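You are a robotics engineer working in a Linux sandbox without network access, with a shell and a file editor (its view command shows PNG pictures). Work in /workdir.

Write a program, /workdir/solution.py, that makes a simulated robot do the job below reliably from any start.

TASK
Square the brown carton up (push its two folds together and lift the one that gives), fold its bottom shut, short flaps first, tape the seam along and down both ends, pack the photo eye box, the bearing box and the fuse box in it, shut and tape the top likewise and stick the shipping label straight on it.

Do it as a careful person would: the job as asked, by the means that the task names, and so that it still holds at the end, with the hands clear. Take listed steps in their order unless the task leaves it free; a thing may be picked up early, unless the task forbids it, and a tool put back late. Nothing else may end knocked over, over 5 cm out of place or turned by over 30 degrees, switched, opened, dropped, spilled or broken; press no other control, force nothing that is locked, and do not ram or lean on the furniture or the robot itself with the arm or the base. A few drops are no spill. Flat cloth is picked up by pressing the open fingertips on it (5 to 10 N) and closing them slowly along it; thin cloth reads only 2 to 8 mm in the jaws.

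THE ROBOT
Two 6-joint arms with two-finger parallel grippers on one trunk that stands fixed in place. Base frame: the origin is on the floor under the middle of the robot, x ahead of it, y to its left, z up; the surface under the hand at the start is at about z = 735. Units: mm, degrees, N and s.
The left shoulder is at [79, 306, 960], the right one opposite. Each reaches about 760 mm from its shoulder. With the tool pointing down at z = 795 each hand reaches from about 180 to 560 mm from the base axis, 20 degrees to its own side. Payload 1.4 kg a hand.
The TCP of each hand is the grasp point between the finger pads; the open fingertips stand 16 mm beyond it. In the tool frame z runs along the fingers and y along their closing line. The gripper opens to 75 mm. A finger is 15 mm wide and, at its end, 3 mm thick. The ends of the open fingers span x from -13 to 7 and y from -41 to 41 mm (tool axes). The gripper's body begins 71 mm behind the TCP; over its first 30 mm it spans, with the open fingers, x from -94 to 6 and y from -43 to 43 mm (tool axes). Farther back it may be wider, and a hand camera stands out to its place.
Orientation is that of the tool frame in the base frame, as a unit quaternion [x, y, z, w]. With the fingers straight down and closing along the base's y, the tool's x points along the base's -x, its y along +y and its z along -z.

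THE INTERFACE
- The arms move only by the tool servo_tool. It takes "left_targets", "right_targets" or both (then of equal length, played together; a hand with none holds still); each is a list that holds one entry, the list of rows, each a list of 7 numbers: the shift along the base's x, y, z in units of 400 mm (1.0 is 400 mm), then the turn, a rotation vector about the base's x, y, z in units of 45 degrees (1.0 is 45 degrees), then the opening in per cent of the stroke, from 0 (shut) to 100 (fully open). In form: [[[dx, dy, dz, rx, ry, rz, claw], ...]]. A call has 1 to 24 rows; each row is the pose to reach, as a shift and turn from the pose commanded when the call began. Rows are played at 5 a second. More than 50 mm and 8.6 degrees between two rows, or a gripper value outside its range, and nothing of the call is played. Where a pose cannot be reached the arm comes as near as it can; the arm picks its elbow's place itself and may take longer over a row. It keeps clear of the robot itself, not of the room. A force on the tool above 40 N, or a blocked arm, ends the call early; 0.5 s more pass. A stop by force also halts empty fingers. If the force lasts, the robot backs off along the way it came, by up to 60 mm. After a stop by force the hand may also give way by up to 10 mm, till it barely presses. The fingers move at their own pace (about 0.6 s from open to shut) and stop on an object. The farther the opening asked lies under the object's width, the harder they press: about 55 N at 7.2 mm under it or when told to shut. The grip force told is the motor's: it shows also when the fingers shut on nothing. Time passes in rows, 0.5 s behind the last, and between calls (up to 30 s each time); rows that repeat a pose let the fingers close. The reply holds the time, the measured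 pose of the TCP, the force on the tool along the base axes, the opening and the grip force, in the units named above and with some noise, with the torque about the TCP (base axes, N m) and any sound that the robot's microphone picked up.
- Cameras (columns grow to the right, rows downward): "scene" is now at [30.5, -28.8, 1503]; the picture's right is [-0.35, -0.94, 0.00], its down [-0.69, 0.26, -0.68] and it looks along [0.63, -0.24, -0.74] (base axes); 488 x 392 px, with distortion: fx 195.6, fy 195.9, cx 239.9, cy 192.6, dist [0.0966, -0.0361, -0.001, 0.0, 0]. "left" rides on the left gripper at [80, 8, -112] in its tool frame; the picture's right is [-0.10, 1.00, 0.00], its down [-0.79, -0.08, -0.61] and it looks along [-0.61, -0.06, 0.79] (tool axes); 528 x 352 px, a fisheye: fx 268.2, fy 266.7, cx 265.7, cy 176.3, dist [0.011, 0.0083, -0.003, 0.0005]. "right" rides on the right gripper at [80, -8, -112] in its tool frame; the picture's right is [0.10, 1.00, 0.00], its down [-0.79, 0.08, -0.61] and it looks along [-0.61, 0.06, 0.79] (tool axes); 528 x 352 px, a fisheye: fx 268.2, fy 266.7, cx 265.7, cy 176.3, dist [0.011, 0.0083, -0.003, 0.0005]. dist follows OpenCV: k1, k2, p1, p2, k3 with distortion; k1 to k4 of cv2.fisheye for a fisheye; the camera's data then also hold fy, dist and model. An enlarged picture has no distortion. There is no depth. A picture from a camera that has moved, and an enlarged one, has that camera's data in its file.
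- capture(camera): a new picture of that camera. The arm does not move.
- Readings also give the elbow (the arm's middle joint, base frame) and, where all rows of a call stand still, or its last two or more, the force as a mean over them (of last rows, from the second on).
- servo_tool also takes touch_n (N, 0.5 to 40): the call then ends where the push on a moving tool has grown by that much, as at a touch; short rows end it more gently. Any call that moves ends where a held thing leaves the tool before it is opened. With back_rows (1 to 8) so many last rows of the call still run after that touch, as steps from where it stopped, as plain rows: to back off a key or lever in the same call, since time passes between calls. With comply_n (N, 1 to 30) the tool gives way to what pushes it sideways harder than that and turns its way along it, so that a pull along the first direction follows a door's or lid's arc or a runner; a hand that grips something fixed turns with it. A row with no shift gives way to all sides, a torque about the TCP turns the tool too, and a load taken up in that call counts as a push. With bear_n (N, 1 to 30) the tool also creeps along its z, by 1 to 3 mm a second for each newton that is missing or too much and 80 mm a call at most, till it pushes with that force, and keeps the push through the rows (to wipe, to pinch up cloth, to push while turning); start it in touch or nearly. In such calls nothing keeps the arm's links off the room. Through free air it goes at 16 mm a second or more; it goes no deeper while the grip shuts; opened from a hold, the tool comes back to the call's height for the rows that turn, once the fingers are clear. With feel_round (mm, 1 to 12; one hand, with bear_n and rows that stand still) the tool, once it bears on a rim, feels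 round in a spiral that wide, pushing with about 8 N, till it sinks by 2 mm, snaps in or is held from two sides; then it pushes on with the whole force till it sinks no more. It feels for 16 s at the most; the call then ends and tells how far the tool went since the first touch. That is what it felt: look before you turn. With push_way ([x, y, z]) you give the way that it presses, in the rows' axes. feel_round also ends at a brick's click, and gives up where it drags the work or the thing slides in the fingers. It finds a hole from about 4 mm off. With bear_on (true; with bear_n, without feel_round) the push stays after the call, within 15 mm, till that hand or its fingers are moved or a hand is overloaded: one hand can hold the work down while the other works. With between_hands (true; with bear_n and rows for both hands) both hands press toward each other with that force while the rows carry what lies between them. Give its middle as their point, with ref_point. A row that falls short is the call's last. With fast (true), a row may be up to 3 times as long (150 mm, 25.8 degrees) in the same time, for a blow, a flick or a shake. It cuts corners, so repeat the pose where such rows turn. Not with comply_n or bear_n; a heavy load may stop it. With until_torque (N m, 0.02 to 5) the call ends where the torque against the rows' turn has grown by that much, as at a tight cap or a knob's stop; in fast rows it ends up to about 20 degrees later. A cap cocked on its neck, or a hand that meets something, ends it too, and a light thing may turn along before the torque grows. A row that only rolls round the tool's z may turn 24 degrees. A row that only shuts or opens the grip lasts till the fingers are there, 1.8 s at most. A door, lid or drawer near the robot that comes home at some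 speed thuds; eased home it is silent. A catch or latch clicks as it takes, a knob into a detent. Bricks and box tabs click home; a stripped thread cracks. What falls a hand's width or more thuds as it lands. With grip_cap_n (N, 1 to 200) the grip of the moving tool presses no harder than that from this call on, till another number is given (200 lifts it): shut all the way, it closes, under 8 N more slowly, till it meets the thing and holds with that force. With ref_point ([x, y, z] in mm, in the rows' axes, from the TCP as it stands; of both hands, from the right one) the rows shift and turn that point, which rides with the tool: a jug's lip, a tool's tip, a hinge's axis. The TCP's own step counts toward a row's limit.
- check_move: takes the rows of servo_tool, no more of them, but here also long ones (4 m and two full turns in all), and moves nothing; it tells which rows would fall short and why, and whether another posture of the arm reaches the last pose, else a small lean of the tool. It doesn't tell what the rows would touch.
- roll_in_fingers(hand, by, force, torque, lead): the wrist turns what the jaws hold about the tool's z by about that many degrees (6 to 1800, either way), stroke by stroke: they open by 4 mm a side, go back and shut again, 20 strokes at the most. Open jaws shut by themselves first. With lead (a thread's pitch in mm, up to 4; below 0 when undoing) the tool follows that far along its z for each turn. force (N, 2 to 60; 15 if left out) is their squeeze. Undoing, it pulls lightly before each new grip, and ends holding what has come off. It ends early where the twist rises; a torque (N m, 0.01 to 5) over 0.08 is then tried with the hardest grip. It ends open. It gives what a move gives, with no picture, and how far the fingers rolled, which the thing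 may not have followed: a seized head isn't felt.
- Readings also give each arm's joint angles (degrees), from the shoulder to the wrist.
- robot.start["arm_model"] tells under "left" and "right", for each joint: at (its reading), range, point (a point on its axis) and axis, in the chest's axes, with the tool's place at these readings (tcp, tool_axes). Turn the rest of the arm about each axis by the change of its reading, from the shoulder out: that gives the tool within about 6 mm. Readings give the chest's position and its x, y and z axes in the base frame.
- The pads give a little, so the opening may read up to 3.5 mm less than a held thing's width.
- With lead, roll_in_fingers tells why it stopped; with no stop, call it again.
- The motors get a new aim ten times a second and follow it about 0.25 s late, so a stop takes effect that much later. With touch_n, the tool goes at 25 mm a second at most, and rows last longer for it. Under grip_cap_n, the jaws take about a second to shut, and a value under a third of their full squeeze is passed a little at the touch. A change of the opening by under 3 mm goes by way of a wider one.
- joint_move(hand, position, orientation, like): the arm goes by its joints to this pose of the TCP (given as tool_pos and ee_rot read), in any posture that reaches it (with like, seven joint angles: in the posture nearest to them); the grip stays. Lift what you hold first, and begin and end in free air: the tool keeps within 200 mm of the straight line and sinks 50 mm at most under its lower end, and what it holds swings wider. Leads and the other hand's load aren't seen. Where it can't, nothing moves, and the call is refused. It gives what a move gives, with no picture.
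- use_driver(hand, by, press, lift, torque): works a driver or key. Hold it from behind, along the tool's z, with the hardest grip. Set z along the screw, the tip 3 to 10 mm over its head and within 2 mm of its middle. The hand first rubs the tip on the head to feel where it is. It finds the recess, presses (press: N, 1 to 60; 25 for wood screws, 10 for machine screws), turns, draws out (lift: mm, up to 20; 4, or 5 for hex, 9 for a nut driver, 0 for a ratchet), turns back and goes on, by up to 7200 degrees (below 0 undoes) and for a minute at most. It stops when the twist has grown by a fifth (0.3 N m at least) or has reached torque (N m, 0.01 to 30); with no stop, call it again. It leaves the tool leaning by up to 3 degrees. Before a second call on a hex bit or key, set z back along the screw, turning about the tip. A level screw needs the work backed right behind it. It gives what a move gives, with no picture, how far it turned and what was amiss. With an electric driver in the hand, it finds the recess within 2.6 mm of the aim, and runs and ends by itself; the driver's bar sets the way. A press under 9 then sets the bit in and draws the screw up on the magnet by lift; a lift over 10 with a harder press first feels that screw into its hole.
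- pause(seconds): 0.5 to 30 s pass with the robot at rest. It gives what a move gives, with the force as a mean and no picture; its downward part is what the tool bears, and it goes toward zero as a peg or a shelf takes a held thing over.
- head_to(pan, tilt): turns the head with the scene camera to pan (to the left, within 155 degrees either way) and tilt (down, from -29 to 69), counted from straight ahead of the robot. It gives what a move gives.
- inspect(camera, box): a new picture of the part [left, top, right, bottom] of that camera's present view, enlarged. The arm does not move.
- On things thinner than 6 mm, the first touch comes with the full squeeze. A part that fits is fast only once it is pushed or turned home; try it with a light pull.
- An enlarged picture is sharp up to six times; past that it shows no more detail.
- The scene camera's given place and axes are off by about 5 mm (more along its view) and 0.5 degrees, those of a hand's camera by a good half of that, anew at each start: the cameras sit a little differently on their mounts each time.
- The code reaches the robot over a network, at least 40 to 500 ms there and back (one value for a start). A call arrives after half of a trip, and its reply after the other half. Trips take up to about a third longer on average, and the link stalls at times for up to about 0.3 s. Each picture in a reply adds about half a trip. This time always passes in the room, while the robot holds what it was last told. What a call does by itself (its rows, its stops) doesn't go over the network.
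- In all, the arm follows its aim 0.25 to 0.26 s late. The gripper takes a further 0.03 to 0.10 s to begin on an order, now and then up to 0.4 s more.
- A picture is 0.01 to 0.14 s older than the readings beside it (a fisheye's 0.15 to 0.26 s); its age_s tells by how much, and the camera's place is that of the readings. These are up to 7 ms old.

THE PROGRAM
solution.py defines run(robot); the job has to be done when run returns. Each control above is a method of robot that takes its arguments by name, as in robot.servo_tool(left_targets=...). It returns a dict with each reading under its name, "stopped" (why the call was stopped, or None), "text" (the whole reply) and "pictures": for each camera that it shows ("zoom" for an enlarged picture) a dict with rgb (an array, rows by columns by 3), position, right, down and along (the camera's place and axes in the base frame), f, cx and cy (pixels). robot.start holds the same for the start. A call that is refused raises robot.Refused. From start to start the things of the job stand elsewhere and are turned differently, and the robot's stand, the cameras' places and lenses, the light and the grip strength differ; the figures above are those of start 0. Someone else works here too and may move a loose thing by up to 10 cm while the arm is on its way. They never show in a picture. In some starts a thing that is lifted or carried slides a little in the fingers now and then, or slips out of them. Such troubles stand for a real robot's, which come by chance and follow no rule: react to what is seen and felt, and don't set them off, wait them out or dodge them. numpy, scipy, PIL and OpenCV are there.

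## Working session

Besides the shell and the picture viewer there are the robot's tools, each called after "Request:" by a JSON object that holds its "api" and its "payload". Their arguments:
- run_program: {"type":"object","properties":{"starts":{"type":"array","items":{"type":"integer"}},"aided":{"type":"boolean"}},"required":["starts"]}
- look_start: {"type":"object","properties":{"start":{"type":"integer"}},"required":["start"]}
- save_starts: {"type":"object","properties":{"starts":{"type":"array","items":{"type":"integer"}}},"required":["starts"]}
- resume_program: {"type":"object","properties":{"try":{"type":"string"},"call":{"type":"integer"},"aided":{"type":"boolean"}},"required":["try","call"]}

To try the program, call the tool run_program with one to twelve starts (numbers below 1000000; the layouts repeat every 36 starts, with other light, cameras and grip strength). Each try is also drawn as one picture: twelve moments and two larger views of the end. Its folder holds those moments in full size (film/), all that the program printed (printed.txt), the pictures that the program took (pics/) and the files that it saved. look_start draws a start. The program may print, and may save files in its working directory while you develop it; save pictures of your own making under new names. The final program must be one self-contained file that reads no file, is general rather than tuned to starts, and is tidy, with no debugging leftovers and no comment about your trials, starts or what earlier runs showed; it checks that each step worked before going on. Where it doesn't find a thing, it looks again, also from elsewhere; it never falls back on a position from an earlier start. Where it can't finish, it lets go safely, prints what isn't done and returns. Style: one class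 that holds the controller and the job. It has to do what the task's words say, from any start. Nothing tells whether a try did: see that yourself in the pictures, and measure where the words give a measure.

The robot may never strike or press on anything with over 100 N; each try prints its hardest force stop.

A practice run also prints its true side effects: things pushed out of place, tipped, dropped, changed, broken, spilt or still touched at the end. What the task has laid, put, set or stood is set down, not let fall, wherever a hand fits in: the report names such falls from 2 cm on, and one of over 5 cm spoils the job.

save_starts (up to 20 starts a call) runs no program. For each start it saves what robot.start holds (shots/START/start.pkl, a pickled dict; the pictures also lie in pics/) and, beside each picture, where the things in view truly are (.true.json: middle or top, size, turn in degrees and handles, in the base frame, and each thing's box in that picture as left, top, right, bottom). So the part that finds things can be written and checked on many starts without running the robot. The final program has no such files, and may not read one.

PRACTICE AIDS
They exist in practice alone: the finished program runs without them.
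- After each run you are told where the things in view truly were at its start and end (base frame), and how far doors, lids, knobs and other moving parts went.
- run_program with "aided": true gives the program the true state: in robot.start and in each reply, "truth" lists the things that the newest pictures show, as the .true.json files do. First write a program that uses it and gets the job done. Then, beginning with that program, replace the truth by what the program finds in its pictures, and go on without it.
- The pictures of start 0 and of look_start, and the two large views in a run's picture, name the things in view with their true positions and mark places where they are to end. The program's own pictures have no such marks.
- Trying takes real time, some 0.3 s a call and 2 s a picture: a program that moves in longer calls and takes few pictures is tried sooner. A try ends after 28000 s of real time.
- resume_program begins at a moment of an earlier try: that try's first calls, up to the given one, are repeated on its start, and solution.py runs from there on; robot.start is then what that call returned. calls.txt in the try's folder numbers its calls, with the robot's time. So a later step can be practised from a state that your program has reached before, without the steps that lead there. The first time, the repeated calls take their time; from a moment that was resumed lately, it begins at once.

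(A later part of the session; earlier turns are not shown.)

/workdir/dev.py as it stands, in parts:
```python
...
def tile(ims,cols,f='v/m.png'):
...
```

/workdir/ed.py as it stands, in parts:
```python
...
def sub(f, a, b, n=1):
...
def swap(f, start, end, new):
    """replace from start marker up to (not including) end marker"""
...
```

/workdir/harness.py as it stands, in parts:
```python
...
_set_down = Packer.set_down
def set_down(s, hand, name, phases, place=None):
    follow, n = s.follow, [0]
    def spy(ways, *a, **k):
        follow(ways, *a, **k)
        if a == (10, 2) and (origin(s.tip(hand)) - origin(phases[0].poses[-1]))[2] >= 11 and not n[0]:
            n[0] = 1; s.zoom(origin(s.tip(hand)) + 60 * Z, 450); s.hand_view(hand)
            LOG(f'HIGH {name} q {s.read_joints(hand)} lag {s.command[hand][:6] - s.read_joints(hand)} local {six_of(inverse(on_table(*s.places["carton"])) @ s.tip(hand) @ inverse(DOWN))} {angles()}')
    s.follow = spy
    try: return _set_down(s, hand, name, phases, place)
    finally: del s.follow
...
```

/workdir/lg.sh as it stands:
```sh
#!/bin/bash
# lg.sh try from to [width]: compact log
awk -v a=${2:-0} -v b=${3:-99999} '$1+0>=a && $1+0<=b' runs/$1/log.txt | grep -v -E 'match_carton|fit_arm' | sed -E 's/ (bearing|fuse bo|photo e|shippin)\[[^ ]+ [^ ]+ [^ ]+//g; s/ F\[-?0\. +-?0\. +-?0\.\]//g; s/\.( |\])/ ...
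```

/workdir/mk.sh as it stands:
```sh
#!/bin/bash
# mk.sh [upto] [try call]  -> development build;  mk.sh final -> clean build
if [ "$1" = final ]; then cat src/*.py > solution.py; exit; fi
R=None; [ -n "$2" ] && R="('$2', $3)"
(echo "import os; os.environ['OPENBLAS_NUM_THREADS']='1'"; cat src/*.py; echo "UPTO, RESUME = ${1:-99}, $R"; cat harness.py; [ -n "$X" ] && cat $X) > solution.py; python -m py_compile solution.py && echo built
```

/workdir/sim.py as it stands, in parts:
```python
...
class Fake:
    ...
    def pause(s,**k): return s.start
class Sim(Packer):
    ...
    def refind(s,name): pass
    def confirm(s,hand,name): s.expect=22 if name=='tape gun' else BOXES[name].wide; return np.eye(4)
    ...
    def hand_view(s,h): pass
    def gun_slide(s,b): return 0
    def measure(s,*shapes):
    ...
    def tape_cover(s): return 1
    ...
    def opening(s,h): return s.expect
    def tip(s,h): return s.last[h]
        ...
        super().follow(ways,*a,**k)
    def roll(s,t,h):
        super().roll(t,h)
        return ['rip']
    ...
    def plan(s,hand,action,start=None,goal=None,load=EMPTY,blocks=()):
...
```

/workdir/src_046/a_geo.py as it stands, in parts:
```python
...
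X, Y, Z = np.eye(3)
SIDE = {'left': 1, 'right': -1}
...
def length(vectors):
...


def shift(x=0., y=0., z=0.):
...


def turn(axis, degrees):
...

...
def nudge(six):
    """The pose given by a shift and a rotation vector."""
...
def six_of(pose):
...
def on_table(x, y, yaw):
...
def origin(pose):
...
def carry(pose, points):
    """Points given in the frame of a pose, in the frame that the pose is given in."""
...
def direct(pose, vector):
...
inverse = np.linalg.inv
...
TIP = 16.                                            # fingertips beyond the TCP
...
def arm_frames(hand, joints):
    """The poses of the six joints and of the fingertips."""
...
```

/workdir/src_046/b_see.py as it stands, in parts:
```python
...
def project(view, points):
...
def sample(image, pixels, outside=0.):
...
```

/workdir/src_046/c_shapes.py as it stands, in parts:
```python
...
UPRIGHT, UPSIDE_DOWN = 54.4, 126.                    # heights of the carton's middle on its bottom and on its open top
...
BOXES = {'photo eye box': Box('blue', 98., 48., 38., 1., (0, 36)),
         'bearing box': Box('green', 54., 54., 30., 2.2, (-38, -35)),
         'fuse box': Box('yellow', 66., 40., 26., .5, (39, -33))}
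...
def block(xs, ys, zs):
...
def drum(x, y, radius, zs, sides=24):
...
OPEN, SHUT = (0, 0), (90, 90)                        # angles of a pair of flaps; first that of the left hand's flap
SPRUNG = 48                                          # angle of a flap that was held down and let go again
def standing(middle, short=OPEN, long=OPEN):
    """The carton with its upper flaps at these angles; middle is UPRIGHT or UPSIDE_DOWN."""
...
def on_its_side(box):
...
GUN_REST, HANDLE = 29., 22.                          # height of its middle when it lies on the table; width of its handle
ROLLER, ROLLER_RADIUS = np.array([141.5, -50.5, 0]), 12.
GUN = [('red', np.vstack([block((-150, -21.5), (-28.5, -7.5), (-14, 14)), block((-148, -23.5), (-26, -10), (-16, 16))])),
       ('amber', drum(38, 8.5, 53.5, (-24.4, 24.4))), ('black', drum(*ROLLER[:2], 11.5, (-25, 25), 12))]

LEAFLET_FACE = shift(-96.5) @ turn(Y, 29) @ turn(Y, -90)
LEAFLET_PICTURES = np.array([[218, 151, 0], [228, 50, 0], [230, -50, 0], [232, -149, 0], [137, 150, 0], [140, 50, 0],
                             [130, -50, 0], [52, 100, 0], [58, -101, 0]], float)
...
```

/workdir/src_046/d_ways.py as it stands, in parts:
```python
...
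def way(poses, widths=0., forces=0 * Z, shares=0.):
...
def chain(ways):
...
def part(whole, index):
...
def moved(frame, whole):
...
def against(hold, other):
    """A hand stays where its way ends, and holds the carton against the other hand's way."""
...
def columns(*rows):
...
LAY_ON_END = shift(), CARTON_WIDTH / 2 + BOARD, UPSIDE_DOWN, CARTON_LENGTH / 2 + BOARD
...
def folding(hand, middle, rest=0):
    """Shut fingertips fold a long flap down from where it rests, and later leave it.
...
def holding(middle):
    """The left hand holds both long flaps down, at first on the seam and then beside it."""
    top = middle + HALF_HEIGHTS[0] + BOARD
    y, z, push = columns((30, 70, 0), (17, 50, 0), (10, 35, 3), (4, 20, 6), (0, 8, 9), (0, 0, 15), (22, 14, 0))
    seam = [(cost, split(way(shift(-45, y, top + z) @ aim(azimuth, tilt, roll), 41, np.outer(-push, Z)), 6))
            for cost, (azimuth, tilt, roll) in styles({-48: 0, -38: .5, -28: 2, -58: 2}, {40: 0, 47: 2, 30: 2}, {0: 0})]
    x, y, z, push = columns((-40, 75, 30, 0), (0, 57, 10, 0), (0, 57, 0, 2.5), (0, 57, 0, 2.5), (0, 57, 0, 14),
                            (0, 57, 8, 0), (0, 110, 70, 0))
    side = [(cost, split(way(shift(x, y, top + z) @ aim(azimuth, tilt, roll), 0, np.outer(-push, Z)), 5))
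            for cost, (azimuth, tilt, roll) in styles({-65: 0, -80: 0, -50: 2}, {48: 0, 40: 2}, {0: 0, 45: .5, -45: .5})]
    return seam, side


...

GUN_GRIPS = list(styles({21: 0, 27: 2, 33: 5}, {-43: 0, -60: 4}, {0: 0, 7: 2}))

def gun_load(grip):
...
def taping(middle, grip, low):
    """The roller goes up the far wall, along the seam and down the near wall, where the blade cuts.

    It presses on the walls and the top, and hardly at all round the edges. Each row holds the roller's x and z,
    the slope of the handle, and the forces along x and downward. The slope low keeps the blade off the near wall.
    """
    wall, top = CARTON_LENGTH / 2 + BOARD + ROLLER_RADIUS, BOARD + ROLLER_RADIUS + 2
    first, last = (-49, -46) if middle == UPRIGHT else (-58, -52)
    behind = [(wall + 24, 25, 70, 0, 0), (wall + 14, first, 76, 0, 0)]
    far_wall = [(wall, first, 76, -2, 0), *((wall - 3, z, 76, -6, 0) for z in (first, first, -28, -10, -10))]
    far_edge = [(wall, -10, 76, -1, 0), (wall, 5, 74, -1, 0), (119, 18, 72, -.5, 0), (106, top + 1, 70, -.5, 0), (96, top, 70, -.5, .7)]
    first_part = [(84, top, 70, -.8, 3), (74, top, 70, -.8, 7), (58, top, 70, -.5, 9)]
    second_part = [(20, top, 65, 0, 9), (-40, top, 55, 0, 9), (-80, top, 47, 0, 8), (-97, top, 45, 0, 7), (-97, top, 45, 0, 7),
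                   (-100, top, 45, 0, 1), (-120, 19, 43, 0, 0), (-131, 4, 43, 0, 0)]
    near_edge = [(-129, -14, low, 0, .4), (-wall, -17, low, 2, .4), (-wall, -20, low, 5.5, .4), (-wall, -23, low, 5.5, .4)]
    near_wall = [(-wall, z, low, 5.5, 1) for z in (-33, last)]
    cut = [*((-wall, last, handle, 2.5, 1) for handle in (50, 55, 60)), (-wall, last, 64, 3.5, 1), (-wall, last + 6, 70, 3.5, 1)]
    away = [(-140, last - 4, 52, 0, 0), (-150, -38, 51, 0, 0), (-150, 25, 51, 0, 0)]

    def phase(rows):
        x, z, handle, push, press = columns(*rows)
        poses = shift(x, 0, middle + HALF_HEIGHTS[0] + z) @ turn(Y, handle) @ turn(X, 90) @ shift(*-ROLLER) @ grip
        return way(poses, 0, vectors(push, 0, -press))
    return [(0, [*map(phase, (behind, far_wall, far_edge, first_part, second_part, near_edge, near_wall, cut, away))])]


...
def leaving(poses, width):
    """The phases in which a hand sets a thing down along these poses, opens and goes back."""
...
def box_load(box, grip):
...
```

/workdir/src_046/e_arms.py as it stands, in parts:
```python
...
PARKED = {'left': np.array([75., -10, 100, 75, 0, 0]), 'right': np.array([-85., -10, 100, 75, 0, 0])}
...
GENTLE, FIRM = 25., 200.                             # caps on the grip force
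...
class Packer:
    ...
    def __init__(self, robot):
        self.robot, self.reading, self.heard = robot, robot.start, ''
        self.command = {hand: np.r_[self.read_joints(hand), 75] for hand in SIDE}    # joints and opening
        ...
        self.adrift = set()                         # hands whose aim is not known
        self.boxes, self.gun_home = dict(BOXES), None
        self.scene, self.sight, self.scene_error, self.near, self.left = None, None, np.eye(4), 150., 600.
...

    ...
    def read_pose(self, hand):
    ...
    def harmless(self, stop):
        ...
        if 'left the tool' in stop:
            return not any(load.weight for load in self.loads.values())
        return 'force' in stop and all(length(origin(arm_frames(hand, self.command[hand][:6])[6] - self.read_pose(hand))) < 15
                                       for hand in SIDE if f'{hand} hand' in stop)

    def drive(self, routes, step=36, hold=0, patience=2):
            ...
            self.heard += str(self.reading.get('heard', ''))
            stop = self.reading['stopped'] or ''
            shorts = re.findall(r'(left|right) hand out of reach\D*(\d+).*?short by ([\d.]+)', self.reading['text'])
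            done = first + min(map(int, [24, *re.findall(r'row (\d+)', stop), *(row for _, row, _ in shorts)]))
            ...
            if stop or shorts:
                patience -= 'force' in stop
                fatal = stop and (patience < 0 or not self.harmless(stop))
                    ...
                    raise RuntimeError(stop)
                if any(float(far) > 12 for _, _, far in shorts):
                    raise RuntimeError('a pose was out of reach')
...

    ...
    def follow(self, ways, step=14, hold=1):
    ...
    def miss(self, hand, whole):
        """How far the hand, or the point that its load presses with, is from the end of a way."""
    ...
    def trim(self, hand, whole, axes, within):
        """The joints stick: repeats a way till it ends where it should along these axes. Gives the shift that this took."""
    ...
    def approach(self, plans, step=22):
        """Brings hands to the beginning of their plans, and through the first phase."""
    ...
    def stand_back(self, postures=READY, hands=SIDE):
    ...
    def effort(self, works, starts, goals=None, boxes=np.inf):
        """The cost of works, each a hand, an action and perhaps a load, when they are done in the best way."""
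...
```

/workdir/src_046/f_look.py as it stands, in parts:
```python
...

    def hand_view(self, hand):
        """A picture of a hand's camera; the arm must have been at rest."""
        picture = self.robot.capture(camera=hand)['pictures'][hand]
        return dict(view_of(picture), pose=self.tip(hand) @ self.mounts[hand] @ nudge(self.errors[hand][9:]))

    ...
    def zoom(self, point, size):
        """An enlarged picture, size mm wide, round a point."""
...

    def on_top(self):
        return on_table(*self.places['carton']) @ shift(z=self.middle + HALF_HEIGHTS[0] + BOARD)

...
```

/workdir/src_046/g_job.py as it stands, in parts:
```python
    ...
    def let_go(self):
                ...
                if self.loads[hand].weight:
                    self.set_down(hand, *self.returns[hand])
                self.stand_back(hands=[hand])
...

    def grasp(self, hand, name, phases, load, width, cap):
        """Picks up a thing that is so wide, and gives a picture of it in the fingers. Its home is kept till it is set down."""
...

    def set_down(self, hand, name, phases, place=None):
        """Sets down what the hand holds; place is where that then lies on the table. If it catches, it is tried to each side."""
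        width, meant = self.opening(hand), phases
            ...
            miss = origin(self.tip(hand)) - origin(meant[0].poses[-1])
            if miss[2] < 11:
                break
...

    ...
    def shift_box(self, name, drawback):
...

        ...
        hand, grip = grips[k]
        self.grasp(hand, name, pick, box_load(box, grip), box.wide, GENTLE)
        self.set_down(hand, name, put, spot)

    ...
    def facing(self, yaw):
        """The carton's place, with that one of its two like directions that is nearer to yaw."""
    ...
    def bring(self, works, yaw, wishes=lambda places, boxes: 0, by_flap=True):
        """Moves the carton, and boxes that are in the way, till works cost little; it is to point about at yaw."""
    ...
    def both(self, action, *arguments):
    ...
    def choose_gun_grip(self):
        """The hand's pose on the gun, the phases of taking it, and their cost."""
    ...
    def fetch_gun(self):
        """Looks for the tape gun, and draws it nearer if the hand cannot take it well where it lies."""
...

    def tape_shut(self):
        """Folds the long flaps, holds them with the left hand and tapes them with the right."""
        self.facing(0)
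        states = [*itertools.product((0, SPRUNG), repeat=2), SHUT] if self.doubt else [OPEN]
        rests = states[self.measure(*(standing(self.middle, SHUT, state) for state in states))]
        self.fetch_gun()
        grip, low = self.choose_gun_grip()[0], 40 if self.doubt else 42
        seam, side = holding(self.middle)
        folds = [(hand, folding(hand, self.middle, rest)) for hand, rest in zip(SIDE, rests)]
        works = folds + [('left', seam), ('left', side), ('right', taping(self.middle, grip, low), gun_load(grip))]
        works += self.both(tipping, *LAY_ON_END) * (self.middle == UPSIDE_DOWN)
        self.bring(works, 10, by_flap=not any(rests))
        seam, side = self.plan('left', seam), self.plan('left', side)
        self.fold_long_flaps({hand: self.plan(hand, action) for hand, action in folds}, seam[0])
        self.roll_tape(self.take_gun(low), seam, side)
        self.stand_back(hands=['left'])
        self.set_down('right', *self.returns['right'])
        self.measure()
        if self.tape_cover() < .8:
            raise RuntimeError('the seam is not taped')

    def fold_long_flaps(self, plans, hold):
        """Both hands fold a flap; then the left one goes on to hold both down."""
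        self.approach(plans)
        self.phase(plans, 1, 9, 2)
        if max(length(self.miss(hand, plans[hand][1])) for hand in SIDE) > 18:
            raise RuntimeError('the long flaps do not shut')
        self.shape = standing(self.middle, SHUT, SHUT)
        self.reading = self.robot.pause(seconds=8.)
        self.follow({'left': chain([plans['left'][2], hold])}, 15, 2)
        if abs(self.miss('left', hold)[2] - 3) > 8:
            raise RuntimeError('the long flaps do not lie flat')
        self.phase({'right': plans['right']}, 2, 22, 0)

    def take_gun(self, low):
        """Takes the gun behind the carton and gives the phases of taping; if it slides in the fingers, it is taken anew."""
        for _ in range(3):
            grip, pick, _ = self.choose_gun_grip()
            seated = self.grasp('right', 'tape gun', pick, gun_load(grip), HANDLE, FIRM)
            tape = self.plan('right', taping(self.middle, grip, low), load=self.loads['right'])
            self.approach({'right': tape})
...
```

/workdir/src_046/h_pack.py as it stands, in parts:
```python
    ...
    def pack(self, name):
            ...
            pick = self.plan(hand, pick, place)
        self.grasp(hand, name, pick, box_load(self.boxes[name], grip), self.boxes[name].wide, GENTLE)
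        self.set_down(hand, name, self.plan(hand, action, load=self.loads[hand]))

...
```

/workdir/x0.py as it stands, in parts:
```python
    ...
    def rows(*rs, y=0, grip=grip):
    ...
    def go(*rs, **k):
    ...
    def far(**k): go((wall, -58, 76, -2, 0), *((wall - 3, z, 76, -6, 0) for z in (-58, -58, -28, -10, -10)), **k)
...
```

Request:
{"api": "resume_program", "payload": {"try": "046_start50", "call": 180, "aided": true}}

```text
start 50: the program ran to its end; ended at 470 s after 1 calls; force stops 0; side effects: spares carton back bottom is still touched; spares carton front bottom is still touched; tape gun is still touched; picture: runs/048_start50/film.png
truly, at the start (base frame, mm): photo eye box middle [408.0, 45.0, 754.0], turned -53.0 degrees; brown carton inside top [418.0, -170.0, 813.0], turned -103.0 degrees; bearing box middle [333.0, 183.0, 750.0], turned -83.0 degrees; fuse box middle [434.0, 179.0, 748.0], turned 33.0 degrees; shipping label middle [560.0, 109.0, 810.0], turned -124.0 degrees; brown carton front bottom flap middle [375.0, -160.0, 737.0], turned to 0.0 degrees (shut 90.0, open 0.0); brown carton left bottom flap middle [387.0, -126.0, 743.0], turned to 0.0 degrees (shut 90.0, open 0.0); brown carton back bottom flap middle [341.0, -306.0, 746.0], turned to 0.0 degrees (shut 90.0, open 0.0); label feeder middle [581.0, 95.0, 772.0], turned -124.0 degrees; brown carton left wall middle [470.0, -146.0, 743.0], turned to 2.0 degrees (shut 90.0, open 0.0); brown carton back wall middle [427.0, -326.0, 746.0], turned to 178.0 degrees (shut 90.0, open 0.0); brown carton left top flap middle [552.0, -165.0, 743.0], turned to 0.0 degrees (shut 90.0, open 0.0); brown carton front top flap middle [548.0, -200.0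, 737.0], turned to 0.0 degrees (shut 90.0, open 0.0); brown carton back top flap middle [514.0, -346.0, 746.0], turned to 0.0 degrees (shut 90.0, open 0.0)
truly, at the end (base frame, mm): brown carton middle [422.0, -29.0, 861.0], turned -176.0 degrees; photo eye box middle [394.0, 274.0, 754.0], turned -28.0 degrees; brown carton inside top [427.0, -105.0, 906.0], turned -176.0 degrees; bearing box middle [333.0, 183.0, 750.0], turned -83.0 degrees; fuse box middle [434.0, 179.0, 748.0], turned 33.0 degrees; shipping label middle [560.0, 109.0, 810.0], turned -124.0 degrees; brown carton right bottom flap middle [350.0, -112.0, 906.0], turned to 93.0 degrees (shut 90.0, open 0.0); brown carton front bottom flap middle [424.0, -67.0, 912.0], turned to 90.4 degrees (shut 90.0, open 0.0); red tape gun middle [560.0, -95.0, 1054.0], turned 5.0 degrees; brown carton back bottom flap middle [423.0, -144.0, 912.0], turned to 90.4 degrees (shut 90.0, open 0.0); brown carton right wall middle [312.0, -113.0, 861.0], turned to 87.5 degrees (shut 90.0, open 0.0); brown carton back wall middle [426.0, -182.0, 861.0], turned to 92.5 degrees (shut 90.0, open 0.0); brown carton right top flap middle [312.0, -113.0, 776.0], turned to -0.1 degrees (shut 90.0, open 0.0); brown carton front top flap middle [422.0, -28.0, 773.0], turned to -1.3 degrees (shut 90.0, open 0.0); label feeder middle [581.0, 95.0, 772.0], turned -124.0 degrees; carton leaflet middle [813.0, -211.0, 868.0], turned -89.0 degrees
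truly, parts that move: brown carton front bottom flap turns from 90 (shut) to 0 (open) degrees: 0 at the start, 0 to 90.4 on the way, 90.4 at the end; brown carton left bottom flap turns from 90 (shut) to 0 (open) degrees: 0 at the start, 0 to 94.2 on the way, 94.2 at the end; brown carton back bottom flap turns from 90 (shut) to 0 (open) degrees: 0 at the start, 0 to 90.4 on the way, 90.4 at the end; brown carton left wall turns from 90 (shut) to 0 (open) degrees: 2 at the start, 2 to 2 on the way, 2 at the end; brown carton back wall turns from 90 (shut) to 0 (open) degrees: 178 at the start, 92.5 to 178 on the way, 92.5 at the end; brown carton left top flap turns from 90 (shut) to 0 (open) degrees: 0 at the start, 0 to 0 on the way, 0 at the end; brown carton front top flap turns from 90 (shut) to 0 (open) degrees: 0 at the start, -1.3 to 0 on the way, -1.3 at the end; brown carton back top flap turns from 90 (shut) to 0 (open) degrees: 0 at the start, 0 to 0 on the way, 0 at the end
(122.4, -10, 76, -6, 0)  [126.  -4. -11.] h76 rip
Traceback (most recent call last):
  File "solution.py", line 2284, in run
    try: exec(open('/workdir/x1.py').read())
         ~~~~^^^^^^^^^^^^^^^^^^^^^^^^^^^^^^^
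  File "<string>", line 5, in <module>
  File "<string>", line 3, in hop
NameError: name 'go' is not defined
```

```bash
cd /workdir && sed -i "s|exec(open('/workdir/x1.py').read())|exec(open('/workdir/x1.py').read(), {**globals(), **locals()})|" x0.py && X=x0.py ./mk.sh
```

```text
built
```

Request:
{"api": "resume_program", "payload": {"try": "046_start50", "call": 180, "aided": true}}

```text
start 50: the program ran to its end; ended at 594 s after 46 calls; force stops 0; side effects: spares carton back bottom is still touched; spares carton front bottom is still touched; tape gun is still touched; picture: runs/049_start50/film.png
truly, at the start (base frame, mm): photo eye box middle [408.0, 45.0, 754.0], turned -53.0 degrees; brown carton inside top [418.0, -170.0, 813.0], turned -103.0 degrees; bearing box middle [333.0, 183.0, 750.0], turned -83.0 degrees; fuse box middle [434.0, 179.0, 748.0], turned 33.0 degrees; shipping label middle [560.0, 109.0, 810.0], turned -124.0 degrees; brown carton front bottom flap middle [375.0, -160.0, 737.0], turned to 0.0 degrees (shut 90.0, open 0.0); brown carton left bottom flap middle [387.0, -126.0, 743.0], turned to 0.0 degrees (shut 90.0, open 0.0); brown carton back bottom flap middle [341.0, -306.0, 746.0], turned to 0.0 degrees (shut 90.0, open 0.0); label feeder middle [581.0, 95.0, 772.0], turned -124.0 degrees; brown carton left wall middle [470.0, -146.0, 743.0], turned to 2.0 degrees (shut 90.0, open 0.0); brown carton back wall middle [427.0, -326.0, 746.0], turned to 178.0 degrees (shut 90.0, open 0.0); brown carton left top flap middle [552.0, -165.0, 743.0], turned to 0.0 degrees (shut 90.0, open 0.0); brown carton front top flap middle [548.0, -200.0, 737.0], turned to 0.0 degrees (shut 90.0, open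 0.0); brown carton back top flap middle [514.0, -346.0, 746.0], turned to 0.0 degrees (shut 90.0, open 0.0)
truly, at the end (base frame, mm): brown carton middle [420.0, -29.0, 861.0], turned -176.0 degrees; shipping label middle [560.0, 109.0, 810.0], turned -124.0 degrees; brown carton right bottom flap middle [349.0, -113.0, 906.0], turned to 93.0 degrees (shut 90.0, open 0.0); brown carton front bottom flap middle [423.0, -67.0, 912.0], turned to 90.4 degrees (shut 90.0, open 0.0); red tape gun middle [95.0, -570.0, 1014.0], turned -88.0 degrees; brown carton back bottom flap middle [422.0, -145.0, 912.0], turned to 90.4 degrees (shut 90.0, open 0.0); brown carton right wall middle [311.0, -115.0, 861.0], turned to 87.5 degrees (shut 90.0, open 0.0); brown carton back wall middle [425.0, -183.0, 861.0], turned to 92.5 degrees (shut 90.0, open 0.0); brown carton right top flap middle [311.0, -114.0, 776.0], turned to -0.1 degrees (shut 90.0, open 0.0); brown carton front top flap middle [420.0, -28.0, 773.0], turned to -1.3 degrees (shut 90.0, open 0.0); label feeder middle [581.0, 95.0, 772.0], turned -124.0 degrees
truly, parts that move: brown carton front bottom flap turns from 90 (shut) to 0 (open) degrees: 0 at the start, 0 to 90.4 on the way, 90.4 at the end; brown carton left bottom flap turns from 90 (shut) to 0 (open) degrees: 0 at the start, 0 to 94.2 on the way, 94.1 at the end; brown carton back bottom flap turns from 90 (shut) to 0 (open) degrees: 0 at the start, 0 to 90.4 on the way, 90.4 at the end; brown carton left wall turns from 90 (shut) to 0 (open) degrees: 2 at the start, 2 to 2 on the way, 2 at the end; brown carton back wall turns from 90 (shut) to 0 (open) degrees: 178 at the start, 92.5 to 178 on the way, 92.5 at the end; brown carton left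 top flap turns from 90 (shut) to 0 (open) degrees: 0 at the start, 0 to 0 on the way, 0 at the end; brown carton front top flap turns from 90 (shut) to 0 (open) degrees: 0 at the start, -2.1 to 0 on the way, -1.3 at the end; brown carton back top flap turns from 90 (shut) to 0 (open) degrees: 0 at the start, 0 to 0 on the way, 0 at the end
(122.4, -10, 76, -6, 0)  [126.  -3. -12.] h76 rip
(88, 17.4, 70, -0.5, 6)  [78. -3. 11.] h73 rip
(122.4, -10, 76, -6, 0)  [126.  -3.  -8.] h75 rip
(82, 17.4, 70, -0.5, 6)  [74. -1. 11.] h72 rip
(122.4, -10, 76, -6, 0)  [126.  -4. -12.] h75 rip
(76, 17.4, 70, -0.5, 6)  [67. -1. 11.] h73 snap, rip
(122.4, -10, 76, -6, 0) 12 [126.   9.  -9.] h75 
(149.4, 25, 70, 0, 0) 12 [149.  12.  22.] h70 
(122.4, -10, 76, -6, 0) 20 [126.  17. -14.] h75 
(149.4, 25, 70, 0, 0) 20 [150.  17.  26.] h70 
(122.4, -10, 76, -6, 0) 28 [125.  24. -16.] h76 
(149.4, 25, 70, 0, 0) 28 [154.  26.  25.] h69 
(122.4, -10, 76, -6, 0) -20 [125. -22. -11.] h75 
(149.4, 25, 70, 0, 0) -20 [148. -22.  25.] h70 
(122.4, -10, 76, -6, 0)  [126.  11. -12.] h75 
(149.4, 25, 70, 0, 0)  [150.  12.  25.] h70 
(122.4, -10, 76, -6, 0)  [126.  22. -14.] h75 
(149.4, 25, 70, 0, 0)  [148.  22.  29.] h70 
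roll 3
(122.4, -10, 76, -6, 0)  [124.  -0. -10.] h76 rip
(149.4, 25, 70, 0, 0)  [150.  -0.  28.] h70 
roll 6
(122.4, -10, 76, -6, 0)  [124.   1. -15.] h76 rip
(149.4, 25, 70, 0, 0)  [148.  -1.  25.] h70 
roll -3
(122.4, -10, 76, -6, 0)  [124.  -0. -10.] h76 rip
(149.4, 25, 70, 0, 0)  [141.  -1.   0.] h73 
roll -6
(122.4, -10, 76, -6, 0)  [140.   7. -39.] h75 
(149.4, 25, 70, 0, 0)  [155.   4.  -9.] h68
```

```bash
cd /workdir && ls runs/049_start50/pics/*.png | tail -5; python - <<'E'
from dev import *
fs=sorted(glob.glob('runs/049_start50/pics/*.png'))[-4:]
tile([cv2.resize(cv2.imread(f),(600,440)) for f in fs],2)
E
./lg.sh 046_start50 168 179 150
cat > x1.py <<'E'
def back(**k):
    w = rows((wall + 24, -20, 74, 0, 0), (wall + 14, -58, 76, 0, 0), **k); s.follow({'right': w, 'left': against(seam[0], w)}, 22)
def true():
    s.hand_view('right'); s.zoom(origin(F @ shift(70)), 600); T = C.truth
    g = T['red tape gun']; a, b = (np.array(T[f'brown carton {k} bottom flap']['centre']) for k in ('front', 'back'))
    print('   gun', g['centre'], g['yaw'], g['tilt'], 'seam', (a + b) / 2, T['brown carton']['yaw'])
for y in (7, 4, -8, -12, -16):
    back(y=y); far(y=y)
    if y == 4: true()
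go((wall + 24, 25, 70, 0, 0)); go((90, 30, 70, 0, 0))
for y in (0, 6, 10, 14, 18, -10, -14, -18):
    w = rows((90, 30, 70, 0, 0), (90, 30, 70, 0, 0), y=y); s.follow({'right': w, 'left': against(seam[0], w)}, 22)
    go((90, top, 70, 0, 6), (60, top, 70, 0, 7), y=y)
    if y == 0: true()
s.stand_back(PARKED, ['right']); s.zoom(origin(F @ shift(70)), 330); C.head_to(pan=150., tilt=0.)
E
```

```text
runs/049_start50/pics/221_right.png
runs/049_start50/pics/245_zoom.png
runs/049_start50/pics/246_right.png
runs/049_start50/pics/267_zoom.png
runs/049_start50/pics/268_right.png
 169 447 43 r [465 -560 847] e[1 2 6] w52
 171 448 43 confirm: [-0.3 -3 -0.3]
 172 451 43 r [465 -562 747] e[2 -0 2] w52
 173 453 43 r [465 -562 747] e[1 0 2] w22
 175 456 43 r [465 -562 847] e[-1 -1 -3] w22
 178 466 43 r [547 -70 1035] e[-1 -1 4] w22
```

View /workdir/v/m.png

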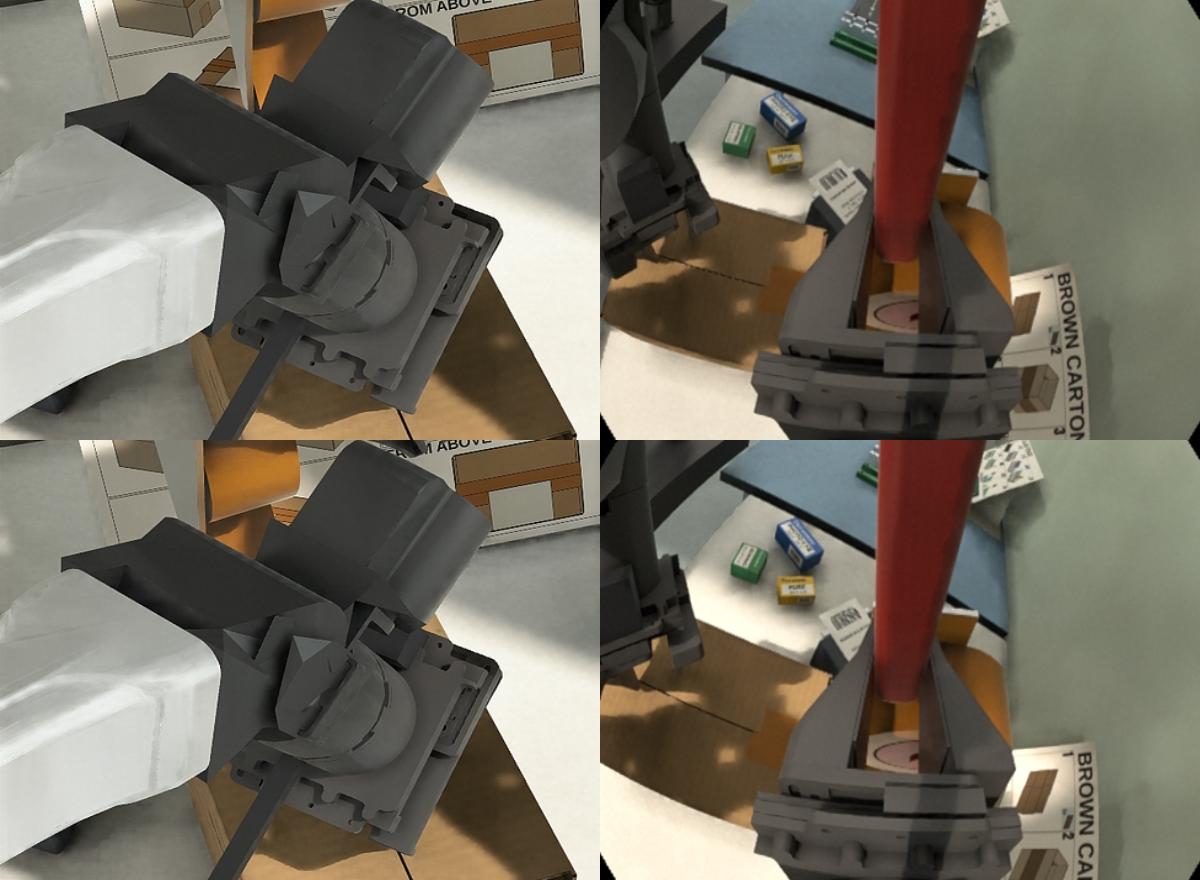

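Request:
{"api": "resume_program", "payload": {"try": "046_start50", "call": 180, "aided": true}}

```text
start 50: the program ran to its end; ended at 543 s after 36 calls; force stops 0; side effects: spares carton back bottom is still touched; spares carton front bottom is still touched; tape gun is still touched; picture: runs/050_start50/film.png
truly, at the start (base frame, mm): photo eye box middle [408.0, 45.0, 754.0], turned -53.0 degrees; brown carton inside top [418.0, -170.0, 813.0], turned -103.0 degrees; bearing box middle [333.0, 183.0, 750.0], turned -83.0 degrees; fuse box middle [434.0, 179.0, 748.0], turned 33.0 degrees; shipping label middle [560.0, 109.0, 810.0], turned -124.0 degrees; brown carton front bottom flap middle [375.0, -160.0, 737.0], turned to 0.0 degrees (shut 90.0, open 0.0); brown carton left bottom flap middle [387.0, -126.0, 743.0], turned to 0.0 degrees (shut 90.0, open 0.0); brown carton back bottom flap middle [341.0, -306.0, 746.0], turned to 0.0 degrees (shut 90.0, open 0.0); label feeder middle [581.0, 95.0, 772.0], turned -124.0 degrees; brown carton left wall middle [470.0, -146.0, 743.0], turned to 2.0 degrees (shut 90.0, open 0.0); brown carton back wall middle [427.0, -326.0, 746.0], turned to 178.0 degrees (shut 90.0, open 0.0); brown carton left top flap middle [552.0, -165.0, 743.0], turned to 0.0 degrees (shut 90.0, open 0.0); brown carton front top flap middle [548.0, -200.0, 737.0], turned to 0.0 degrees (shut 90.0, open 0.0); brown carton back top flap middle [514.0, -346.0, 746.0], turned to 0.0 degrees (shut 90.0, open 0.0)
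truly, at the end (base frame, mm): brown carton middle [422.0, -29.0, 861.0], turned -176.0 degrees; shipping label middle [560.0, 109.0, 810.0], turned -124.0 degrees; brown carton right bottom flap middle [350.0, -112.0, 906.0], turned to 93.0 degrees (shut 90.0, open 0.0); brown carton front bottom flap middle [424.0, -67.0, 912.0], turned to 90.4 degrees (shut 90.0, open 0.0); red tape gun middle [99.0, -569.0, 1015.0], turned -88.0 degrees; brown carton back bottom flap middle [423.0, -145.0, 912.0], turned to 90.4 degrees (shut 90.0, open 0.0); brown carton right wall middle [312.0, -113.0, 861.0], turned to 87.6 degrees (shut 90.0, open 0.0); brown carton back wall middle [425.0, -183.0, 861.0], turned to 92.4 degrees (shut 90.0, open 0.0); brown carton right top flap middle [312.0, -113.0, 776.0], turned to -0.1 degrees (shut 90.0, open 0.0); brown carton front top flap middle [422.0, -28.0, 773.0], turned to -1.2 degrees (shut 90.0, open 0.0); label feeder middle [581.0, 95.0, 772.0], turned -124.0 degrees
truly, parts that move: brown carton front bottom flap turns from 90 (shut) to 0 (open) degrees: 0 at the start, 0 to 90.4 on the way, 90.4 at the end; brown carton left bottom flap turns from 90 (shut) to 0 (open) degrees: 0 at the start, 0 to 94.2 on the way, 94.2 at the end; brown carton back bottom flap turns from 90 (shut) to 0 (open) degrees: 0 at the start, 0 to 90.4 on the way, 90.4 at the end; brown carton left wall turns from 90 (shut) to 0 (open) degrees: 2 at the start, 2 to 2 on the way, 2 at the end; brown carton back wall turns from 90 (shut) to 0 (open) degrees: 178 at the start, 92.4 to 178 on the way, 92.4 at the end; brown carton left top flap turns from 90 (shut) to 0 (open) degrees: 0 at the start, 0 to 0 on the way, 0 at the end; brown carton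 front top flap turns from 90 (shut) to 0 (open) degrees: 0 at the start, -2.3 to 0 on the way, -1.2 at the end; brown carton back top flap turns from 90 (shut) to 0 (open) degrees: 0 at the start, 0 to 0 on the way, 0 at the end
(122.4, -10, 76, -6, 0) 7 [127.   5. -16.] h75 rip
(122.4, -10, 76, -6, 0) 4 [126.   0.  -8.] h75 rip
   gun [559.0, -91.0, 1056.0] 5.0 90 seam [ 423.5 -105.5  912. ] -176.0
(122.4, -10, 76, -6, 0) -8 [126.  -8.  -7.] h75 rip
(122.4, -10, 76, -6, 0) -12 [126. -12.  -8.] h75 rip
(122.4, -10, 76, -6, 0) -16 [125. -19.  -8.] h75 rip
(149.4, 25, 70, 0, 0)  [149.  -2.  29.] h70 
(90, 30, 70, 0, 0)  [87. -0. 27.] h71 
(60, 17.4, 70, 0, 7) 0 [63. -4. 12.] h70 rip
   gun [482.0, -99.0, 1075.0] 4.0 90 seam [ 423.5 -107.   912. ] -176.0
(60, 17.4, 70, 0, 7) 6 [65. -0. 11.] h69 rip
(60, 17.4, 70, 0, 7) 10 [65.  5. 11.] h70 rip
(60, 17.4, 70, 0, 7) 14 [65.  8. 12.] h69 rip
(60, 17.4, 70, 0, 7) 18 [66. 12. 12.] h69 
(60, 17.4, 70, 0, 7) -10 [ 64. -14.  12.] h69 rip
(60, 17.4, 70, 0, 7) -14 [ 65. -19.  11.] h70 rip
(60, 17.4, 70, 0, 7) -18 [ 65. -22.  11.] h69 rip
```

```bash
cd /workdir && cat ed.py
cat > e1.py <<'E'
from ed import *
# ---- shapes and ways
sub('c', """       ('amber', drum(38, 8.5, 53.5, (-24.4, 24.4))), ('black', drum(*ROLLER[:2], 11.5, (-25, 25), 12))]
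""", """       ('amber', drum(38, 8.5, 53.5, (-24.4, 24.4))), ('black', drum(*ROLLER[:2], 11.5, (-25, 25), 12))]
GUN_FACE = np.vstack([block(np.arange(-16, 96, 1.5), np.arange(-30, 4, 1.5), [24.4]),       # of the roll and the handle
                      block(range(-36, -17), np.arange(-26, -9, 1.5), [15])])
""")
sub('d', """GUN_GRIPS = list(""", """def slid(grip, pitch, rise):
    \"\"\"A grip on the gun after that has turned and sunk in the fingers.\"\"\"
    return shift(z=rise) @ grip @ shift(z=-TIP) @ turn(Y, -pitch) @ shift(z=TIP)


GUN_GRIPS = list(""")
sub('d', """columns((30, 70, 0), (17, 50, 0), (10, 35, 3), (4, 20, 6), (0, 8, 9), (0, 0, 15), (22, 14, 0))""",
 """columns((30, 70, 0), (17, 50, 0), (8, 35, 3), (0, 20, 6), (-5, 8, 9), (-5, 0, 15), (19, 14, 0))""")
sub('d', """    It presses on the walls and the top, and hardly at all round the edges. Each row holds the roller's x and z,
    the slope of the handle, and the forces along x and downward. The slope low keeps the blade off the near wall.
""", """    It presses on the walls and the top, and hardly at all round the edges; the tape breaks if that stretch is long.
    Each row holds the roller's x and z, the slope of the handle, and the forces along x and downward.
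    The slope low keeps the blade off the near wall.
""")
sub('d', "(first, first, -28, -10, -10))]", "(first, first, -28, -9, -9))]")
sub('d', """[(wall, -10, 76, -1, 0), (wall, 5, 74, -1, 0), (119, 18, 72, -.5, 0), (106, top + 1, 70, -.5, 0), (96, top, 70, -.5, .7)]
    first_part = [(84, top, 70, -.8, 3), (74, top, 70, -.8, 7), (58, top, 70, -.5, 9)]""",
"""[(wall, -9, 76, -1, 0), (wall, 5, 74, -1, 0), (119, 18, 72, -.5, 0), (107, top + 1, 70, -.5, 0), (97, top, 70, -.5, .7)]
    first_part = [(96, top, 70, -.8, 4), (95, top, 70, -.8, 8), (95, top, 70, -.8, 8), (58, top, 70, -.5, 9)]""")
sub('d', """(-97, top, 45, 0, 7), (-97, top, 45, 0, 7),
                   (-100, top, 45, 0, 1)""", """(-98, top, 45, 0, 7), (-98, top, 45, 0, 7),
                   (-101, top, 45, 0, 1)""")
# ---- arms
sub('e', "self.boxes, self.gun_home = dict(BOXES), None", "self.boxes, self.gun_home, self.seated = dict(BOXES), None, None")
sub('e', """        return 'force' in stop and all(length(origin(arm_frames(hand, self.command[hand][:6])[6] - self.read_pose(hand))) < 15
                                       for hand in SIDE if f'{hand} hand' in stop)""",
"""        lags = [length(origin(arm_frames(hand, self.command[hand][:6])[6] - self.read_pose(hand)))
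                for hand in SIDE if f'{hand} hand' in stop]
        return max(lags, default=np.inf) < 15""")
sub('e', "patience -= 'force' in stop", "patience -= bool(stop) and 'left the tool' not in stop")
sub('e', "if any(float(far) > 12 for _, _, far in shorts):", "if any(float(far) > (28 if 'other arm' in text else 12) for _, _, far in shorts):")
sub('e', """            stop = self.reading['stopped'] or ''
""", """            stop, text = self.reading['stopped'] or '', self.reading['text']
""")
sub('e', """([\\d.]+)', self.reading['text'])""", """([\\d.]+)', text)""")
# ---- looking
sub('f', """    def hand_view(self, hand):""", """    def camera(self, hand):
        \"\"\"The pose of a hand's camera on that hand.\"\"\"
        return self.mounts[hand] @ nudge(self.errors[hand][9:])

    def hand_view(self, hand):""")
sub('f', "pose=self.tip(hand) @ self.mounts[hand] @ nudge(self.errors[hand][9:]))", "pose=self.tip(hand) @ self.camera(hand))")
swap('f', "    def gun_slide(", "    def on_top(", '''    def gun_seat(self):
        """The hand's present pose on the gun, and whether that could be seen; if not, the gun has slid far.

        The stripes of roll and hub that show between the fingers are matched with those at the time of taking it.
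        """
        def stripes(view, grips):
            rise = cv2.Sobel(np.log(view['light']), cv2.CV_32F, 0, 1) / 4
            values = sample(rise / (abs(rise) + .06), project(lens, carry(inverse(grips), points)))
            values = values - values.mean(-1, keepdims=True)
            return values / length(values)[..., None]
        self.reading = self.robot.pause(seconds=.5)
        lens, first = dict(self.seated, pose=self.camera('right')), self.returns['right'][2]
        across, down = (project(lens, carry(inverse(first), GUN_FACE)) - project(lens, np.array([-27., 0, -23]))).T
        points = GUN_FACE[(abs(across - 2) < 15) & (down < 50)]
        grips = slid(first, *block(range(-4, 14), range(-4, 13), [0]).T[:2])
        scores = stripes(self.hand_view('right'), grips) @ stripes(self.seated, first)
        seen = scores.max() > .5
        grip = grips[scores.argmax()] if seen else slid(first, 16, 8)
        self.loads['right'] = gun_load(grip)
        return grip, seen

''')
# ---- handling
sub('g', "                    self.set_down(hand, *self.returns[hand])", "                    self.put_back(hand)")
swap('g', "    def grasp(", "    def set_down(", '''    def grasp(self, hand, name, phases, grip):
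        """Picks up a box or the gun. Its home is kept till it is set down."""
        box = self.boxes.get(name)
        width = box.wide if box else HANDLE
        self.approach({hand: phases})
        offset = self.confirm(hand, name)
        _, down, shut, lift = (moved(offset, whole) for whole in phases)
        self.follow({hand: down})
        offset = self.trim(hand, part(down, [-1]), 1, 4) if 5 < length(self.miss(hand, down)) < 14 else shift()
        if length(self.miss(hand, down)) > 9:
            raise RuntimeError(f'the hand did not get round the {name}')
        self.cap = GENTLE if box else FIRM
        self.follow({hand: moved(offset, shut)}, hold=5)
        if abs(self.opening(hand) - width) > 6:
            if box and abs(self.opening(hand) - box.high) < 4:
                self.boxes[name] = on_its_side(box)
            raise RuntimeError(f'the {name} is not in the fingers')
        place = self.places.pop(name)
        homeward = on_table(*self.homes.setdefault(name, place)) @ inverse(on_table(*place))
        back = homeward @ np.concatenate([lift.poses[::-1], shut.poses]) @ inverse(grip)
        if not box:
            grip = grip @ nudge(six_of(inverse(shut.poses[-1]) @ self.tip(hand)) * (1, 0, 1, 0, 1, 0))
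            self.seated = self.hand_view(hand)
        self.loads[hand] = box_load(box, grip) if box else gun_load(grip)
        self.returns[hand] = name, back, grip, down.widths[0]
        self.follow({hand: lift})
        if abs(self.opening(hand) - width) > 6:
            raise RuntimeError(f'the {name} slipped')

    def put_back(self, hand):
        """Sets down what the hand holds at that thing's home."""
        name, back, grip, width = self.returns[hand]
        if name not in BOXES:
            self.approach({hand: [way(back[0] @ grip)]})
            grip = self.gun_seat()[0]
        self.set_down(hand, name, leaving(back @ grip, width), self.homes[name])

''')
sub('g', "If it catches, it is tried to each side.", "A box that catches is tried to each side.")
sub('g', "            if miss[2] < 11:", "            if miss[2] < 11 or name not in BOXES:")
sub('g', "self.grasp(hand, name, pick, box_load(box, grip), box.wide, GENTLE)", "self.grasp(hand, name, pick, grip)")
sub('h', "self.grasp(hand, name, pick, box_load(self.boxes[name], grip), self.boxes[name].wide, GENTLE)", "self.grasp(hand, name, pick, grip)")
swap('g', "    def tape_shut(", "    def roll(", '''    def tape_shut(self):
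        """Folds the long flaps, holds them with the left hand and tapes them with the right."""
        self.facing(0)
        states = [*itertools.product((0, SPRUNG), repeat=2), SHUT] if self.doubt else [OPEN]
        rests = states[self.measure(*(standing(self.middle, SHUT, state) for state in states))]
        self.fetch_gun()
        grip, low = self.choose_gun_grip()[0], 40 if self.doubt else 42
        seam, side = holding(self.middle)
        folds = [(hand, folding(hand, self.middle, rest)) for hand, rest in zip(SIDE, rests)]
        works = folds + [('left', seam), ('left', side), ('right', taping(self.middle, grip, low), gun_load(grip))]
        works += self.both(tipping, *LAY_ON_END) * (self.middle == UPSIDE_DOWN)
        self.bring(works, 10, by_flap=not any(rests))
        seam, side = self.plan('left', side if rests == SHUT else seam), self.plan('left', side)
        if rests == SHUT:
            self.approach({'left': seam}, 15)
        else:
            self.fold_long_flaps({hand: self.plan(hand, action) for hand, action in folds}, seam[0])
        whole = self.roll_tape(self.start_tape(self.take_gun(low), seam[0]), seam, side)
        self.stand_back(hands=['left'])
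        self.put_back('right')
        self.measure()
        if not whole or self.tape_cover() < .8:
            raise RuntimeError('the seam is not taped in one piece')

    def fold_long_flaps(self, plans, hold):
        """Both hands fold a flap; then the left one goes on to hold both down."""
        self.approach(plans)
        self.phase(plans, 1, 9, 2)
        if max(length(self.miss(hand, plans[hand][1]) * (1, 1, 1.7)) for hand in SIDE) > 28:
            raise RuntimeError('the long flaps do not shut')
        self.shape = standing(self.middle, SHUT, SHUT)
        self.reading = self.robot.pause(seconds=8.)
        self.follow({'left': chain([plans['left'][2], hold])}, 15, 2)
        if abs(self.miss('left', hold)[2] - 3) > 8:
            raise RuntimeError('the long flaps do not lie flat')
        self.phase({'right': plans['right']}, 2, 22, 0)

    def take_gun(self, low):
        """Takes the gun behind the carton and gives the phases of taping; if it slides far in the fingers, it is taken anew."""
        for _ in range(3):
            grip, pick, _ = self.choose_gun_grip()
            self.grasp('right', 'tape gun', pick, grip)
            self.approach({'right': self.plan('right', taping(self.middle, grip, low), load=self.loads['right'])})
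            grip, seen = self.gun_seat()
            action = taping(self.middle, grip, low)
            if seen and self.effort([('right', action, self.loads['right'])], self.places['carton']) < 40:
                return self.plan('right', action, load=self.loads['right'])
            self.put_back('right')
            self.stand_back(PARKED, ['right'])
            self.refind('tape gun')
        raise RuntimeError('the tape gun slides in the fingers')

    def start_tape(self, tape, hold):
        """Rolls the tape up the far wall; where it is not heard to run, a little to the side. Gives the phases for that line."""
        across = direct(on_table(*self.places['carton']), Y)
        for aside, harder in (0, 1), (-17, 1.2), (0, 1.5), (17, 1.2):
            line = behind, far_wall, *_ = [moved(shift(*aside * across), whole) for whole in tape]
            offset = self.trim('right', part(behind, [-1]), 1, 6)
            if self.roll(moved(offset, far_wall._replace(forces=harder * far_wall.forces)), hold)[-1:] == ['rip']:
                return line
            if length(self.miss('right', far_wall)) > 25:
                self.roll(part(behind, [-1, 0]), hold)
                raise RuntimeError('the roller does not meet the wall')
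            self.roll(part(far_wall, [-1])._replace(forces=0 * Z[None]), hold)
        raise RuntimeError('the tape does not stick')

    def roll_tape(self, tape, seam, side):
        """Runs the gun on and cuts the tape; the left hand gives way once that holds the flaps. Tells if it ran in one piece."""
        behind, _, far_edge, first_part, second_part, near_edge, near_wall, cut, away = tape
        heard = self.roll(far_edge, seam[0])
        if self.miss('right', far_edge) @ (X - Z) > 9:
            first_part = moved(self.trim('right', part(far_edge, [-1]), 1, 8), first_part)
        heard += self.roll(first_part, seam[0])
        if heard[-1:] != ['rip'] or length(self.miss('right', first_part)) > 28:
            self.roll(part(behind, [0]), seam[0])
            raise RuntimeError('the tape does not run')
        self.follow({'left': chain([seam[1], side[0]])}, 15)
        heard += self.roll(second_part, side[0])
        on_wall = self.roll(near_edge, side[0])
        whole = 'snap' not in heard + on_wall
        on_wall += self.roll(near_wall, side[0])
        whole = whole and 'rip' in on_wall and (self.doubt or 'snap' not in on_wall)
        for k in range(len(cut.poses)):
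            if on_wall[-1:] != ['snap']:
                on_wall += self.roll(part(cut, [k]), side[0])
        self.follow({'right': away, 'left': side[1]}, 20)
        return whole

''')
E
python e1.py && grep -n -E 'gun_slide|set_down|grasp|returns' sim.py harness.py
```

```text
import sys
def sub(f, a, b, n=1):
    p='/workdir/'+(f if '.' in f else [x for x in ['src/'+y for y in sorted(__import__('os').listdir('/workdir/src'))] if x[4]==f][0])
    s=open(p).read()
    if s.count(a)!=n: print('!!',f,s.count(a),repr(a[:70])); return
    open(p,'w').write(s.replace(a,b))
def swap(f, start, end, new):
    """replace from start marker up to (not including) end marker"""
    p='/workdir/'+(f if '.' in f else [x for x in ['src/'+y for y in sorted(__import__('os').listdir('/workdir/src'))] if x[4]==f][0])
    s=open(p).read()
    if s.count(start)!=1: print('!!',f,s.count(start),repr(start[:70])); return
    i=s.index(start); j=s.index(end,i+len(start)) if end else len(s)
    open(p,'w').write(s[:i]+new+s[j:])
sim.py:22:    def gun_slide(s,b): return 0
harness.py:68:traced('gun_slide', lambda s, r, b: f'{r}')
harness.py:69:_set_down = Packer.set_down
harness.py:70:def set_down(s, hand, name, phases, place=None):
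harness.py:78:    try: return _set_down(s, hand, name, phases, place)
harness.py:80:Packer.set_down = set_down
harness.py:93:        job = Packer.__new__(Packer); first, state = pickle.load(open(f'/workdir/runs/{RESUME[0]}/state_{RESUME[1]}.pkl', 'rb')); job.__dict__.update({'gun_home': None, **state}, robot=C, loads=dict.fromkeys(SIDE, EMPTY), returns={}, adrift=set()); job.boxes = {n: Box(*state.get('boxes', BOXES)[n]) for n in BOXES}; first -= 10 <= first < 15 and RESUME[0] < '043'
harness.py:98:            state = {a: v for a, v in job.__dict__.items() if a not in ('robot', 'steps', 'loads', 'returns')}
```

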